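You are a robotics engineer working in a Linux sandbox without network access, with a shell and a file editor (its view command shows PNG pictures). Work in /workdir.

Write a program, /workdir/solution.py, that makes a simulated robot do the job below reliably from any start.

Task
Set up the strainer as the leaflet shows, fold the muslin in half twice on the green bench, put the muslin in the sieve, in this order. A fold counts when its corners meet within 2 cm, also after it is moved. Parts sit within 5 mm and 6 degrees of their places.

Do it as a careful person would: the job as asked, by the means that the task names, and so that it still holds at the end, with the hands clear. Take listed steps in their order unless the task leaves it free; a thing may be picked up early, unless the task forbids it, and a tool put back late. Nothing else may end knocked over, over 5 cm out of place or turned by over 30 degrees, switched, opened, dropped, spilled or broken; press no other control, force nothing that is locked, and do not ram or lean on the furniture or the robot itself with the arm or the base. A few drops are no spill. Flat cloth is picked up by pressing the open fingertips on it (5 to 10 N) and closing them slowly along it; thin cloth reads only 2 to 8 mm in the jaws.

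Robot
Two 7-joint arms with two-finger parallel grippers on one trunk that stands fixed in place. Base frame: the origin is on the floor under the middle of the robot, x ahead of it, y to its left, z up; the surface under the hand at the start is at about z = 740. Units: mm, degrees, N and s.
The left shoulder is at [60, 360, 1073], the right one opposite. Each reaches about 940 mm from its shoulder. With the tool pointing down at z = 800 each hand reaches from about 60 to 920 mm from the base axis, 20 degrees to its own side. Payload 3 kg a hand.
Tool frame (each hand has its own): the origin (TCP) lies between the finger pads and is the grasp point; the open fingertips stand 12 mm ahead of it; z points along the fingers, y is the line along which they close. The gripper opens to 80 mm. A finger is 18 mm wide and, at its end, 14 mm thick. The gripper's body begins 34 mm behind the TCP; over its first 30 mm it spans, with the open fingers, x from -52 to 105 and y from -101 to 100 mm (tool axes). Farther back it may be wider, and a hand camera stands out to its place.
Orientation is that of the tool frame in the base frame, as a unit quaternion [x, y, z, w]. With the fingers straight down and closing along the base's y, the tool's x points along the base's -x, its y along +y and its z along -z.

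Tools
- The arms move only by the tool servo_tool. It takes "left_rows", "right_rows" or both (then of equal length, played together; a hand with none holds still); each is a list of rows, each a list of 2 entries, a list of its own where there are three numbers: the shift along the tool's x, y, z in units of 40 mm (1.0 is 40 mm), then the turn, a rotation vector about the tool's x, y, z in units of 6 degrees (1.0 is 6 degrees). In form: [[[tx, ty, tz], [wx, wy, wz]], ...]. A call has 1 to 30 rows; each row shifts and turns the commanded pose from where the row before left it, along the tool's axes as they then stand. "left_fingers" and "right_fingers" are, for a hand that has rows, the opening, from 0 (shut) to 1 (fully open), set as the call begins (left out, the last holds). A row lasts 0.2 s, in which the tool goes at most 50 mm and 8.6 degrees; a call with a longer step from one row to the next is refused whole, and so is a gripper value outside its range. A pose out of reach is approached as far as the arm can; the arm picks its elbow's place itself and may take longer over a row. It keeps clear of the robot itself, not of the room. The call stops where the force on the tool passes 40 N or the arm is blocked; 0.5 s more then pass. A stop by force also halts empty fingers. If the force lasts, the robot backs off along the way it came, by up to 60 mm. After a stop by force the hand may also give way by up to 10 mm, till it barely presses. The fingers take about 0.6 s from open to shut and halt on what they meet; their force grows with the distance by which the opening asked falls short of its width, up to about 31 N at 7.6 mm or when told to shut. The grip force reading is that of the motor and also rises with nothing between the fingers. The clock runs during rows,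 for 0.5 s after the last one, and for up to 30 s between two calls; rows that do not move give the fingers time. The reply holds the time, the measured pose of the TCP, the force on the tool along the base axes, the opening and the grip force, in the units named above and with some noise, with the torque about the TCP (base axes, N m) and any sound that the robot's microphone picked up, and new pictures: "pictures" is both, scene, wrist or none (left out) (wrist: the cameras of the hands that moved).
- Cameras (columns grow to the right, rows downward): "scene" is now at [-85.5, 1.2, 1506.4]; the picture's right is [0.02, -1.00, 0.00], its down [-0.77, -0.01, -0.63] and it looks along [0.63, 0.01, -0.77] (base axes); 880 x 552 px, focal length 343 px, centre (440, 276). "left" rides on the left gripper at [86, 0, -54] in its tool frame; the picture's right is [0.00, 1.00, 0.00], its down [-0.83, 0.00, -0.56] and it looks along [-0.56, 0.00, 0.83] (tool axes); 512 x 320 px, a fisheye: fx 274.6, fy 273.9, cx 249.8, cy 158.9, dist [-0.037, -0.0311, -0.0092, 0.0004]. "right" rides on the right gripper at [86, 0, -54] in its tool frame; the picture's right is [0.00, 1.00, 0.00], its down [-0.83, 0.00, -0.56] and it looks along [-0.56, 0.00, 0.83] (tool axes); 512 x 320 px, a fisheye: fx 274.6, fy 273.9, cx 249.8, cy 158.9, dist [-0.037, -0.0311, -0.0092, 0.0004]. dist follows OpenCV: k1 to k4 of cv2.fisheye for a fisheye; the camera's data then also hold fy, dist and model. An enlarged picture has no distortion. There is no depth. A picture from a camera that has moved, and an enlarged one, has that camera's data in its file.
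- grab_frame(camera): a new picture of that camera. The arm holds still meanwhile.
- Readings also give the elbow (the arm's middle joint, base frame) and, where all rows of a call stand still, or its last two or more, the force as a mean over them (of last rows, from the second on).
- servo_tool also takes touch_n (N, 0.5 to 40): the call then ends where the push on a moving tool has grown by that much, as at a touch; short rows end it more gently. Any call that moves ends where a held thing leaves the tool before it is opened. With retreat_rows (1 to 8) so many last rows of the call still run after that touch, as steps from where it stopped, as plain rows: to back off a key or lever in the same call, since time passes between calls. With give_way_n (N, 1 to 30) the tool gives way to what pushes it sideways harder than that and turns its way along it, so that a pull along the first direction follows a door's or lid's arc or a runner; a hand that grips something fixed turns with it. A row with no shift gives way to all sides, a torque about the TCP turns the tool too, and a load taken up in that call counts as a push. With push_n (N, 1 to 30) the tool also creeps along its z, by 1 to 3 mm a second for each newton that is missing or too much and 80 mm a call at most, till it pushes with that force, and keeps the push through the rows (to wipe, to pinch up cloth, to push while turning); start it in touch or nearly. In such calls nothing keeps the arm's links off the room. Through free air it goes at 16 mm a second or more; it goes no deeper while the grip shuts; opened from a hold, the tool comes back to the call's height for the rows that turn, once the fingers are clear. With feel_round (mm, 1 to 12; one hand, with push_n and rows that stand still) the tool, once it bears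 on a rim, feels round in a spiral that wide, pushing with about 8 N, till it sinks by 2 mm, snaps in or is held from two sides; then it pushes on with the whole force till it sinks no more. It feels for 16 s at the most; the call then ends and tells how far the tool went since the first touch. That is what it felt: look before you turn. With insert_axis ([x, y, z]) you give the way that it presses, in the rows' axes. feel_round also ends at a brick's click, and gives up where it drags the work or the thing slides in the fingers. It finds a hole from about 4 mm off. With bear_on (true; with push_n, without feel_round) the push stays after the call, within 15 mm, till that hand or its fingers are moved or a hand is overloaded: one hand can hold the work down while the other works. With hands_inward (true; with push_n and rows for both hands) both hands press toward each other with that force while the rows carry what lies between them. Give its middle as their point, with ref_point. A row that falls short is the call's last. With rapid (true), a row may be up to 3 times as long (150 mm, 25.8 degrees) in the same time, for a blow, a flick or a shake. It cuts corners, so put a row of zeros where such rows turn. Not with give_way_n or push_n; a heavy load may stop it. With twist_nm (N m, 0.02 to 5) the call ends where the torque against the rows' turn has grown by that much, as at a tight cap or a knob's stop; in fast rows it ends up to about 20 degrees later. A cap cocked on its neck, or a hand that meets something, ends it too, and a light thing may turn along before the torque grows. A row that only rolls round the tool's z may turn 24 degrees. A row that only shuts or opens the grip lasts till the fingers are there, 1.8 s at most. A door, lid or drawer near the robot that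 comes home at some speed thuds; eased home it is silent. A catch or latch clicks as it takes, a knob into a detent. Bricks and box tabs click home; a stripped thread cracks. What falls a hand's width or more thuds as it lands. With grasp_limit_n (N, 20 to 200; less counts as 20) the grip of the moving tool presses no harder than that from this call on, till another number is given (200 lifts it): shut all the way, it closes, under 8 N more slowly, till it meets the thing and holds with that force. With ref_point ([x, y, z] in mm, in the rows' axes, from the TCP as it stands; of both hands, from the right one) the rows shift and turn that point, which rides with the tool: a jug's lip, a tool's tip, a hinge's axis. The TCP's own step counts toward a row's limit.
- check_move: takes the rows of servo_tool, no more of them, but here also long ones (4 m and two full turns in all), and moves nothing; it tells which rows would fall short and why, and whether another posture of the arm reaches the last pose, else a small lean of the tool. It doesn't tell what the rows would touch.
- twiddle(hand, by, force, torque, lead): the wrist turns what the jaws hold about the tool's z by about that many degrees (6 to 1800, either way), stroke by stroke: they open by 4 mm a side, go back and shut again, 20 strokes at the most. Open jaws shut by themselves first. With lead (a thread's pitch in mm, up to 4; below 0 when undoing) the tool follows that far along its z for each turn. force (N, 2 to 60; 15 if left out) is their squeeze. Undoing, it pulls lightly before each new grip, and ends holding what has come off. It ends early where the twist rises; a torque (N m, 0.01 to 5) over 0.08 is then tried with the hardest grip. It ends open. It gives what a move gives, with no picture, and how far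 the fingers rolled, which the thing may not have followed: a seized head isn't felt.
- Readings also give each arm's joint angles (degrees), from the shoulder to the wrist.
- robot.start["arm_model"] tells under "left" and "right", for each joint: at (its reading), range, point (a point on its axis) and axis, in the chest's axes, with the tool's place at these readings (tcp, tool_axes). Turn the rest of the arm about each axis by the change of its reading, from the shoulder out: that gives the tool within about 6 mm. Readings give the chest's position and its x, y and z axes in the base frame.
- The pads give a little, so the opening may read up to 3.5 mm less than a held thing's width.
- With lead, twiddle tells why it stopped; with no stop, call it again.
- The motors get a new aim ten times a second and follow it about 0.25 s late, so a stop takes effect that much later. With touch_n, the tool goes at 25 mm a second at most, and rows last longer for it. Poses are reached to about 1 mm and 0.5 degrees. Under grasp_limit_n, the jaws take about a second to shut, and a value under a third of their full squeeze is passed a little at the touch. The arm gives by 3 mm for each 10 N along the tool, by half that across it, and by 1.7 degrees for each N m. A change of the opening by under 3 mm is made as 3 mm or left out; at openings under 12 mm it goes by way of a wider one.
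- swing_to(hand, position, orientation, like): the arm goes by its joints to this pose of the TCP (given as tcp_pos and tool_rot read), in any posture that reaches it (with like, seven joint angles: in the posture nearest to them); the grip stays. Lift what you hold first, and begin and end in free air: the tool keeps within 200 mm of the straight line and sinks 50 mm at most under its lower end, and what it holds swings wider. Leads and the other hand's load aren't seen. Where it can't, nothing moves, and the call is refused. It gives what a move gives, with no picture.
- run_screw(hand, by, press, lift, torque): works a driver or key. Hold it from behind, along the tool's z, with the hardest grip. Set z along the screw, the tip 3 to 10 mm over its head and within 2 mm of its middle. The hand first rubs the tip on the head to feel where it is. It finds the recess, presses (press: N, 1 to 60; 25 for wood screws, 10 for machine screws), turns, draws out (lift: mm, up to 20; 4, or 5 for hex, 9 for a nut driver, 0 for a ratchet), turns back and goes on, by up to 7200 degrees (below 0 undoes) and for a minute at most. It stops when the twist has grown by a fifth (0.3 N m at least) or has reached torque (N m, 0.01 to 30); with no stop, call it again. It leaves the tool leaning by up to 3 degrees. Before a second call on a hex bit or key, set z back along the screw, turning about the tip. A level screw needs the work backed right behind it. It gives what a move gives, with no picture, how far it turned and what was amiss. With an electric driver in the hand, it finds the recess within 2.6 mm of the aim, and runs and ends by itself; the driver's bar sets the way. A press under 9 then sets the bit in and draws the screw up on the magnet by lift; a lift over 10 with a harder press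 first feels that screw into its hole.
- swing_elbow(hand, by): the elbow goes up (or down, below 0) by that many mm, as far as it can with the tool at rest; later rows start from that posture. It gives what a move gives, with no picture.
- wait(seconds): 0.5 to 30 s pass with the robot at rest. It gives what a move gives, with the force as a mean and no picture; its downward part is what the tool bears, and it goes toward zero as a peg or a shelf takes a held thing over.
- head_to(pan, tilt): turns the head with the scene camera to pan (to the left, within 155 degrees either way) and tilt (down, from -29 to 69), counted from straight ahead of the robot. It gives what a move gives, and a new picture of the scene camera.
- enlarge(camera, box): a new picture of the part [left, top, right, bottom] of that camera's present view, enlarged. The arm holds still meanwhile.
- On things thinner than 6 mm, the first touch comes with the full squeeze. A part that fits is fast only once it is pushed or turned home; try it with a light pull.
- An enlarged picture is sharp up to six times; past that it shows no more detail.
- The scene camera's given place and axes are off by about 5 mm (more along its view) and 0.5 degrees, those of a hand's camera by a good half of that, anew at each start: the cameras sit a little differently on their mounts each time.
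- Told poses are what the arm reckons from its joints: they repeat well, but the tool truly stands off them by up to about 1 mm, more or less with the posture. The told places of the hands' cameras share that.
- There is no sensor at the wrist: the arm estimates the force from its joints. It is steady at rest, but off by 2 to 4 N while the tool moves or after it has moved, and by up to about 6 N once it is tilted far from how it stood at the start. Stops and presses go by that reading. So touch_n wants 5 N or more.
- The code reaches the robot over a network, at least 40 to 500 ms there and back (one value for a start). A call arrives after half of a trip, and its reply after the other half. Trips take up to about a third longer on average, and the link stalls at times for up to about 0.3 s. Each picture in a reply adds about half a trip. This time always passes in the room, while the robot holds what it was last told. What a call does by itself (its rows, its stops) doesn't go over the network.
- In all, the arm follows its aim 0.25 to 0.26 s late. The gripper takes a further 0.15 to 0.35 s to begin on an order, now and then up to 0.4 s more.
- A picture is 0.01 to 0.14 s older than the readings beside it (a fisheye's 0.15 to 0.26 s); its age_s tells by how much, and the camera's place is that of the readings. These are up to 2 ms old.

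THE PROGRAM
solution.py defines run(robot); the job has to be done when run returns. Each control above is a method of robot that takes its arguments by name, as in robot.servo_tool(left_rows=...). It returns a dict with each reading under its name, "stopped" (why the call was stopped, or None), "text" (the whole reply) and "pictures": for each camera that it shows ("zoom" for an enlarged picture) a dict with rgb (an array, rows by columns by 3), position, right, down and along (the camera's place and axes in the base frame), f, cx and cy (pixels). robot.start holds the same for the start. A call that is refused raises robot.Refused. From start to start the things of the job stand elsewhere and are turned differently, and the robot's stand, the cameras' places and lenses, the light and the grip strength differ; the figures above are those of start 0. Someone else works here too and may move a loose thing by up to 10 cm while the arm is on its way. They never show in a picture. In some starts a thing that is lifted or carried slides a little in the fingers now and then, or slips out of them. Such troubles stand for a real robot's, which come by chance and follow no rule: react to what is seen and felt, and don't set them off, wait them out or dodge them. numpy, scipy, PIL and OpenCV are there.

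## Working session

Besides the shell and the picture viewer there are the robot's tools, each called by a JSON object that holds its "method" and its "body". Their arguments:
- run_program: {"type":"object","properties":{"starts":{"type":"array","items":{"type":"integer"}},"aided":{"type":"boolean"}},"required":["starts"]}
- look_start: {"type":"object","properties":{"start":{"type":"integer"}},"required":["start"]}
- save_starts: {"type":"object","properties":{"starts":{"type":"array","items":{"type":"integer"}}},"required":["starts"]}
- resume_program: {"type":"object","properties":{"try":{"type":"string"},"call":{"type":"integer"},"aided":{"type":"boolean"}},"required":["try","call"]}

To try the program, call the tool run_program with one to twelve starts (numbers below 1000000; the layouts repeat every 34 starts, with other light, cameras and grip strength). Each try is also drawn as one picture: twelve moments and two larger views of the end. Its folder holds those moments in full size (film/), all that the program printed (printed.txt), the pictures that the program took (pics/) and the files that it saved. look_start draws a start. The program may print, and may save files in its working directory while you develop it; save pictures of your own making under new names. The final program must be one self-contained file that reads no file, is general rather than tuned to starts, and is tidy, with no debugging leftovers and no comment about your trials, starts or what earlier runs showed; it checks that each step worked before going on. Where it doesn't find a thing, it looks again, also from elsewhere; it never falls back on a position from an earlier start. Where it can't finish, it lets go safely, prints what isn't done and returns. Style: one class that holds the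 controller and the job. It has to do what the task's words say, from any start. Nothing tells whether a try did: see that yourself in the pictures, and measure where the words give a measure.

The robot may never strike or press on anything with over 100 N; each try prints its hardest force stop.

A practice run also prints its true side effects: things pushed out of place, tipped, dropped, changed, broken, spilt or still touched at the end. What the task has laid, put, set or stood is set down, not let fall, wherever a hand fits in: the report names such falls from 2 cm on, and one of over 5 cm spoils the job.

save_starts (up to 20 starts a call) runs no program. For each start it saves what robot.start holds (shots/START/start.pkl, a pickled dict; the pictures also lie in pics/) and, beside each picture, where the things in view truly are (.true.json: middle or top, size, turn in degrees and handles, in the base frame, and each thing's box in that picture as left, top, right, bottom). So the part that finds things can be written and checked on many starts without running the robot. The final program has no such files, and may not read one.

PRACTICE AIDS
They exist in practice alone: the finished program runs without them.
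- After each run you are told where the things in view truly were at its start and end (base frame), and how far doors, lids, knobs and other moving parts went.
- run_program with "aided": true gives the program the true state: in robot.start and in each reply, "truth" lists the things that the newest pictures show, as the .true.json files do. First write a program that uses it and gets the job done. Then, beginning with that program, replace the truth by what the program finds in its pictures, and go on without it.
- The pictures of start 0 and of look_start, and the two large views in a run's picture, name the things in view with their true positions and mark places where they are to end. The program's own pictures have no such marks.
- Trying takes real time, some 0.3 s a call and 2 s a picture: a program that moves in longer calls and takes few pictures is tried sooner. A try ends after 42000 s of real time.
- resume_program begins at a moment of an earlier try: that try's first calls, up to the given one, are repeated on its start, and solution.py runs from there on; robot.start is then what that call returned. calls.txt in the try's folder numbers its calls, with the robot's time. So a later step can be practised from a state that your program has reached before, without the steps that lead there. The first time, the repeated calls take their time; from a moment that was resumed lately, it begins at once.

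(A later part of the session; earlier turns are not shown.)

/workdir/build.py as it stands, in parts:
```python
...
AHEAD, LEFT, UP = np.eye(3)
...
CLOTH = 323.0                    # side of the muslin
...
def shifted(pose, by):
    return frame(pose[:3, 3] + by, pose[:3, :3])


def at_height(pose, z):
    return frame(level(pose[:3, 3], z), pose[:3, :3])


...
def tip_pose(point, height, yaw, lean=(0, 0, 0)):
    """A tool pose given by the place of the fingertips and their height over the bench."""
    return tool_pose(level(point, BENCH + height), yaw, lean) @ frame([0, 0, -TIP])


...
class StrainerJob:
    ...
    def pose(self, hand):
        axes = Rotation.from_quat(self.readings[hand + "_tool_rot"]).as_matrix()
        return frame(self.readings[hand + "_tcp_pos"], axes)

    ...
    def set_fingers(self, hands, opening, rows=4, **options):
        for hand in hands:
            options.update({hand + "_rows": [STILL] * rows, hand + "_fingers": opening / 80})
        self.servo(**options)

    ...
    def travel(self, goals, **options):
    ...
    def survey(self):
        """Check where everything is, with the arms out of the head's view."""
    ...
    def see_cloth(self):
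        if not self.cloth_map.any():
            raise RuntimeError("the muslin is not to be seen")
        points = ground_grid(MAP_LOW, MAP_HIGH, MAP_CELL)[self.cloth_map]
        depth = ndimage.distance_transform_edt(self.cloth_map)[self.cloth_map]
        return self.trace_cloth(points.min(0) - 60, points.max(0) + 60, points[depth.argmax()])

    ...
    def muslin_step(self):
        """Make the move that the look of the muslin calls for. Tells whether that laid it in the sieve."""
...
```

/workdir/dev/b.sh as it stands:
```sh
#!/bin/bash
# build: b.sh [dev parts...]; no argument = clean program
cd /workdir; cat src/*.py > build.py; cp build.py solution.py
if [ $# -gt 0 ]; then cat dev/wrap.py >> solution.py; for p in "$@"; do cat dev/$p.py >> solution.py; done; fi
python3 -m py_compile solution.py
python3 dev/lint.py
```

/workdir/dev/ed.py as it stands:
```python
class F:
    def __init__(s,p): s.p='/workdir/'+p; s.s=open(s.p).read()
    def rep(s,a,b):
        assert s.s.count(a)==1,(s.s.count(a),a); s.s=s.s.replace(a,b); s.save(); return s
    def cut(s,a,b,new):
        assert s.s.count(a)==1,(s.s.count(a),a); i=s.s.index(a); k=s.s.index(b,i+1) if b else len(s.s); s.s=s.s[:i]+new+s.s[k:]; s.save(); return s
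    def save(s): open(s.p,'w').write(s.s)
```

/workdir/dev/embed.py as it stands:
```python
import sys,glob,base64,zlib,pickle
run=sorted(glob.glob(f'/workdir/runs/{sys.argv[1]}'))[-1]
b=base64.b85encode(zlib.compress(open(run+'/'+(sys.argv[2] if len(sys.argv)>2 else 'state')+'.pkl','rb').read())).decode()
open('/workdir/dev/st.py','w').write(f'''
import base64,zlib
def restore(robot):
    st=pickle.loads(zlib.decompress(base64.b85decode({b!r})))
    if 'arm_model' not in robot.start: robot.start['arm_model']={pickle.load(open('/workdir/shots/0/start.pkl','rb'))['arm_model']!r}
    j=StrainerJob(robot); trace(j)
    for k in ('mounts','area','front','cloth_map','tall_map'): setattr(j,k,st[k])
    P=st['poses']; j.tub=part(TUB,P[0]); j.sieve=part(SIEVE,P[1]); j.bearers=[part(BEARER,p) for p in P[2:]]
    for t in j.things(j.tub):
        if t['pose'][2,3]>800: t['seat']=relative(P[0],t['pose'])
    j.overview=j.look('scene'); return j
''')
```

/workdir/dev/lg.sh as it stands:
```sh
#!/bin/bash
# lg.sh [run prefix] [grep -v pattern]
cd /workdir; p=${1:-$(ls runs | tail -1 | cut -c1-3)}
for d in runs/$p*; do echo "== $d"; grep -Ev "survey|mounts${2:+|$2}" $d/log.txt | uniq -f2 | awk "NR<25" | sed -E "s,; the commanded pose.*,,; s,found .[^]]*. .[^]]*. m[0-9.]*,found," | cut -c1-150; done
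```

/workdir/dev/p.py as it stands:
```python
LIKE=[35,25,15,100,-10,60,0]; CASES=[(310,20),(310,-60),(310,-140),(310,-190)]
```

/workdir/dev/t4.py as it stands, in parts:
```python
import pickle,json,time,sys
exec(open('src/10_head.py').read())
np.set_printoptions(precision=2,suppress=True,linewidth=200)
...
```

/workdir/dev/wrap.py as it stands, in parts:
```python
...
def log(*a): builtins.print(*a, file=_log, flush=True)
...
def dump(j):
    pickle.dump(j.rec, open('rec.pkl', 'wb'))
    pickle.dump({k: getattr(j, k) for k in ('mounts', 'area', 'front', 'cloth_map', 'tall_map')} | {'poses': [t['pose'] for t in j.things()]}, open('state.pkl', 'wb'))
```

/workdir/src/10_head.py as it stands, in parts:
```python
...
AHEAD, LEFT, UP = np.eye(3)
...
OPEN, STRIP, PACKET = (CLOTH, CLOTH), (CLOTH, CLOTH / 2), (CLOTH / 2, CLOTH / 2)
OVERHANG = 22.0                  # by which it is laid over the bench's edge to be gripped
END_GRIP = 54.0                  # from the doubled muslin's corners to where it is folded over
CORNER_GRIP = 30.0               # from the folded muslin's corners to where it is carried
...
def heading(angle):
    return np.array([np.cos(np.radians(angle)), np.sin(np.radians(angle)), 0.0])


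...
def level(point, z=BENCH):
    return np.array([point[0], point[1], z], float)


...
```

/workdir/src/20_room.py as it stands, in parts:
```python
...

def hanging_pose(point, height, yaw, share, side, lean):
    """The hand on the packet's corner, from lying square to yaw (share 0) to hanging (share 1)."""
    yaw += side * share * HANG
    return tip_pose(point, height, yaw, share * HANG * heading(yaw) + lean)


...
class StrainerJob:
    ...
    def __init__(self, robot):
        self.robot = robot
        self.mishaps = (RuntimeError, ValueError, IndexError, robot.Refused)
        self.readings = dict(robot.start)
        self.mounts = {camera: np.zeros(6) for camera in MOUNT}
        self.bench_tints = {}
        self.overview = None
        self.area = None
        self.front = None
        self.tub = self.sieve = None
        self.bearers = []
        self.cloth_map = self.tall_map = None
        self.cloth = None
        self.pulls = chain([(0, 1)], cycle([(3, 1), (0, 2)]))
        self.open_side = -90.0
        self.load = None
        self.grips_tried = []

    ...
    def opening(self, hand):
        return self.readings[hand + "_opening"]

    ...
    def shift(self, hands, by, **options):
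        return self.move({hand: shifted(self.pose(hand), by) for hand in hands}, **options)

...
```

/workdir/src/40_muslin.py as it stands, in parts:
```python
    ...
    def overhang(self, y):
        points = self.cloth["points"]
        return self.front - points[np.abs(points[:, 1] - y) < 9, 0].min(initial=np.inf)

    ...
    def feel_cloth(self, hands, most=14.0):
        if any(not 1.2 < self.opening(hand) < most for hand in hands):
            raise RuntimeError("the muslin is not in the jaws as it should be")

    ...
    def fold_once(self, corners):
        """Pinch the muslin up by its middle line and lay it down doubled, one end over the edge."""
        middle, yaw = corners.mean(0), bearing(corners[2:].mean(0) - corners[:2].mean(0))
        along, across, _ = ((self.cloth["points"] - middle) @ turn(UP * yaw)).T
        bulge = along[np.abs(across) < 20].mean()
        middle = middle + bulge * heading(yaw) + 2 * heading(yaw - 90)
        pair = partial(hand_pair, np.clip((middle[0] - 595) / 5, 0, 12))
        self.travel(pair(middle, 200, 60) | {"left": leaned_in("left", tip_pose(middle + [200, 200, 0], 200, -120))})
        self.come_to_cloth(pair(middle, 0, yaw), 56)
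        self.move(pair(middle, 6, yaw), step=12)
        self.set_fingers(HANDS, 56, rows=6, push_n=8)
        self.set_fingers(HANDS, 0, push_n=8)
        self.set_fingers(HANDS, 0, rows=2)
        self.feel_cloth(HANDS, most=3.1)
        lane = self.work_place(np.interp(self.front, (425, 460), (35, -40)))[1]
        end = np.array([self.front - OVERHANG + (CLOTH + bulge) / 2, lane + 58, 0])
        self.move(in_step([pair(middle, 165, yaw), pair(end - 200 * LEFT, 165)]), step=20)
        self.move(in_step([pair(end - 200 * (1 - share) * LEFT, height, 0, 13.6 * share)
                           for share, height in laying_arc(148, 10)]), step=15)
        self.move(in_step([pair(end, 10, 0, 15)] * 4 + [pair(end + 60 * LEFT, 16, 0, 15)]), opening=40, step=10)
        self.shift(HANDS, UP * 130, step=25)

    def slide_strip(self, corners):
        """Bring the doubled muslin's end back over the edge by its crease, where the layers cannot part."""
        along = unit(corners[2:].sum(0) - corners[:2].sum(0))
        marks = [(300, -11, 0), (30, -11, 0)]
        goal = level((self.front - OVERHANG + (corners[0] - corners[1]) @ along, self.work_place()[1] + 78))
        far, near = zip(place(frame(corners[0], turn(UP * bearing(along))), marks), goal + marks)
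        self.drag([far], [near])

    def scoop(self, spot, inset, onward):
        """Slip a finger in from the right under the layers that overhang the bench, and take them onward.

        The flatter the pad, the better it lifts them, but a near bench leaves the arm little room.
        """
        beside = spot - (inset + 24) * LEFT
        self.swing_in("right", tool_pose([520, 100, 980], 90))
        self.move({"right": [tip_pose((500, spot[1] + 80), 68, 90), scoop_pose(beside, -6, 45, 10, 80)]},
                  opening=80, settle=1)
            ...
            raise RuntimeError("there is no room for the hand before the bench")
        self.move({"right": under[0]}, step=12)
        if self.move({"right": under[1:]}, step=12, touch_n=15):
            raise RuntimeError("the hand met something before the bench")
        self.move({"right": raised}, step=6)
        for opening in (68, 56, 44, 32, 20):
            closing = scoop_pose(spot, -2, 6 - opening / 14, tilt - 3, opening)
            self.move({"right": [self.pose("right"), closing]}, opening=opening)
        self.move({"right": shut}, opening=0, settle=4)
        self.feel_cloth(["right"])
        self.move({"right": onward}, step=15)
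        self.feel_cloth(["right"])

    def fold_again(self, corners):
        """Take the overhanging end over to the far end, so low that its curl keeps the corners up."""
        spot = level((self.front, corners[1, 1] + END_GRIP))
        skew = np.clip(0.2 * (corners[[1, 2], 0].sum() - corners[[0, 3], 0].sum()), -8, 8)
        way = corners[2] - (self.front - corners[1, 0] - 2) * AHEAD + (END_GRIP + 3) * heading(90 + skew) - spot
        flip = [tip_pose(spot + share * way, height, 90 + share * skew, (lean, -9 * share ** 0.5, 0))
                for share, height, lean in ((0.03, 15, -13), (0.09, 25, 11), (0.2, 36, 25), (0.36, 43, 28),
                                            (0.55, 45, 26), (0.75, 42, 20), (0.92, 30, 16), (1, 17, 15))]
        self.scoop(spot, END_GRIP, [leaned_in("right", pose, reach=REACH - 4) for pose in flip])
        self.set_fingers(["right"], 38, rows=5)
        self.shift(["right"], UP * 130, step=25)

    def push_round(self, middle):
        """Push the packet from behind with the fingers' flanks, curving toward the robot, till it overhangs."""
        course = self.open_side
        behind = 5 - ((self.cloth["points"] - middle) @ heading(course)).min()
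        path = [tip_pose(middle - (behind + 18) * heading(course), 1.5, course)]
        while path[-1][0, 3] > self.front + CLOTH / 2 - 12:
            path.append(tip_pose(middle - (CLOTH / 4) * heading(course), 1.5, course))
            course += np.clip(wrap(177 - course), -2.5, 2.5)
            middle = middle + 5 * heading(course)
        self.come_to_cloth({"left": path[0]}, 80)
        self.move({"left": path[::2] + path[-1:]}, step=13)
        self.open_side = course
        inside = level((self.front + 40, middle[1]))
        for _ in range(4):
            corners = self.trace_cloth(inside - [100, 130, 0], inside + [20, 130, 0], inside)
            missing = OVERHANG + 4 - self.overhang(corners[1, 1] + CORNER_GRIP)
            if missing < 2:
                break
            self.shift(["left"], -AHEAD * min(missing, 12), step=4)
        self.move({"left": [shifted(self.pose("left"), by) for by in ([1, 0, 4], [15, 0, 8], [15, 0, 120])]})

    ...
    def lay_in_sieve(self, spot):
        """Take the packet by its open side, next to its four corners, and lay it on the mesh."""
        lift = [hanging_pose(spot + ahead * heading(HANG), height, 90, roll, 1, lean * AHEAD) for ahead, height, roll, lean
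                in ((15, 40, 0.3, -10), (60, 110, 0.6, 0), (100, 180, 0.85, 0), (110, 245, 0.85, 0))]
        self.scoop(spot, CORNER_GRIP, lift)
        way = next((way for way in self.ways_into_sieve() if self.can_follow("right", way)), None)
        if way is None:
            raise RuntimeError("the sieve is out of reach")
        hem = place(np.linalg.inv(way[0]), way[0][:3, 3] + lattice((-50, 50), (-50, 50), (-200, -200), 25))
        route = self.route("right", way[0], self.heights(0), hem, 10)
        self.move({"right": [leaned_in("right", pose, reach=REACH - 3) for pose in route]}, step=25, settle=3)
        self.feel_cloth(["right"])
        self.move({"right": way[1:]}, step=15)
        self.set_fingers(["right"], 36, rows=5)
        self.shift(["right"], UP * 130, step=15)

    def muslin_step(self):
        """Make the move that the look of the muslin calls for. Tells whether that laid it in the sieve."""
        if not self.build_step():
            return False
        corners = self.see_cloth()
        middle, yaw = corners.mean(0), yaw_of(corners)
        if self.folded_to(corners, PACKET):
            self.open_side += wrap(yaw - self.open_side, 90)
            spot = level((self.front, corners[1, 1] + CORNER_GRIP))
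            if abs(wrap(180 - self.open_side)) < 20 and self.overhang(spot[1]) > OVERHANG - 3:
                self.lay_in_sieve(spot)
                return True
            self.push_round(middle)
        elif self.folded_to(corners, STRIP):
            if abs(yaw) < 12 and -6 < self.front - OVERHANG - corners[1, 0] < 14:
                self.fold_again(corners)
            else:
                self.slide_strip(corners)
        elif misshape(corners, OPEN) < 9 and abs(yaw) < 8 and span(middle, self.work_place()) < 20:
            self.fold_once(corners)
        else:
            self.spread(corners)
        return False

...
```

View /workdir/view/a.png

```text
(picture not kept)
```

```bash
cd /workdir; ls runs | tail -3; sed -n 208,218p runs/100_start229/calls.txt; grep -h -A3 overhang runs/08[3-9]*/log.txt runs/09*/log.txt | grep -E "overhang|jaws" | awk '{printf "%s ", $NF; if ($3=="overhang") printf "<- | "}' ; echo; python3 dev/embed.py 100_start229; cat > dev/x6.py <<'E'
def run(robot):
    j=restore(robot)
    I=lambda k: np.round(j.readings[k],1).tolist()
    mv=j.move
    def move(paths,step=49,**k):
        if step==13:
            P=paths['left']
            mv({'left':shifted(P[0],UP*2)},step=12)
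            j.set_fingers(['left'],80,push_n=5)
            log('touch',I('left_tcp_pos'),I('left_ft_force'))
            z=j.pose('left')[2,3]
            mv({'left':[at_height(p,z) for p in P[1:]]},step=11,push_n=5)
            log('end',I('left_tcp_pos'),I('left_ft_force'))
            return
        return mv(paths,step,**k)
    j.move=move
    try:
        j.muslin_step(); j.survey(); j.see_cloth()
    except Exception: log(*[l for l in traceback.format_exc().splitlines() if "^" not in l][-3:])
    finally: dump(j)
E
dev/b.sh st x6
```

```text
098_start229
099_start230
100_start229
208 432.5 s servo_tool
209 438.0 s servo_tool
210 445.1 s swing_to
211 445.5 s enlarge
212 446.5 s enlarge
213 452.1 s servo_tool
214 453.8 s servo_tool
215 454.2 s grab_frame
216 460.8 s servo_tool
217 461.2 s enlarge
218 463.4 s servo_tool
28 <- | 28 <- | [5.0] [3.1] [3.1] 29 <- | [4.2] [2.9] [2.9] 26 <- | [4.4] [3.1] [3.1] 28 <- | [4.2] [3.1] [3.1] 28 <- | 1211.] 1296.] [3.2] 32 <- | [4.0] [3.2] [3.2] 25 <- | 1172.] 1235.] [3.2] 28 <- | [5.4] [3.3] [3.3] 29 <- | [4.4] [3.3] [3.2] 25 <- | 1211.] 1297.] [3.0] 29 <- | [3.9] [3.2] [3.0] 28 <- | 1210.] 1305.] [3.3] 27 <- | [4.5] [3.1] [3.1] 28 <- | [4.4] 29 <- | [4.4] [3.4] [3.4] 26 <- | [4.8] [3.3] [3.3] 26 <- | [4.2] [3.0] [3.0] 26 <- | [5.1] [3.1] [3.1] 
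```

{"method": "resume_program", "body": {"try": "100_start229", "call": 210, "aided": true}}

```text
start 229: the program ran to its end; ended at 479 s after 17 calls; force stops 0; side effects: none; picture: runs/101_start229/film.png
truly, at the start (base frame, mm): straining tub middle [542.0, -351.0, 777.0], turned 166.0 degrees; wooden bearer middle [310.0, 322.0, 759.0], turned -89.0 degrees; wooden bearer middle [316.0, -5.0, 759.0], turned -99.0 degrees; wooden bearer middle [329.0, -376.0, 759.0], turned -83.0 degrees; sieve middle [570.0, 354.0, 758.0], turned -76.0 degrees; muslin middle [530.0, -12.0, 741.0], its own corners [[343.0, 101.0, 771.0], [413.0, -206.0, 741.0], [725.0, -124.0, 741.0], [636.0, 185.0, 741.0]], 100% lying open; green bench top [620.0, 0.0, 740.0], turned -90.0 degrees; sieve top [570.0, 354.0, 744.0], turned -76.0 degrees; leaflet middle [850.0, 62.0, 873.0], turned -87.0 degrees
truly, at the end (base frame, mm): straining tub middle [543.0, -351.0, 777.0], turned 166.0 degrees; wooden bearer middle [543.0, -350.0, 814.0], turned 166.0 degrees; wooden bearer middle [524.0, -423.0, 814.0], turned 166.0 degrees; wooden bearer middle [561.0, -277.0, 814.0], turned -14.0 degrees; sieve middle [544.0, -352.0, 841.0], turned 166.0 degrees; muslin middle [314.0, -26.0, 744.0], its own corners [[229.0, -94.0, 734.0], [232.0, -94.0, 735.0], [233.0, -94.0, 734.0], [236.0, -87.0, 734.0]], 27% lying open; green bench top [620.0, 0.0, 740.0], turned -90.0 degrees; sieve top [544.0, -352.0, 827.0], turned 166.0 degrees
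```

```bash
cd /workdir; dev/lg.sh
```

```text
== runs/101_start229
[3 443s] cloth [[428,148],[410,-12],[557,-19],[564,143]] a0.24 m14 s16 T [[560,-18,3],[559,-15,3],[558,-14,2],[552,-11,1]]
touch [496.7, 173.0, 753.1] [-1.4, 0.5, 2.1]
end [408.0, -41.7, 752.5] [1.9, 1.7, 5.0]
[17 477s] cloth [[249,60],[226,-90],[386,-112],[412,34]] a0.25 m7 s10 T [[229,-94,-6],[232,-94,-5],[233,-94,-6],[236,-87,-6]]
```

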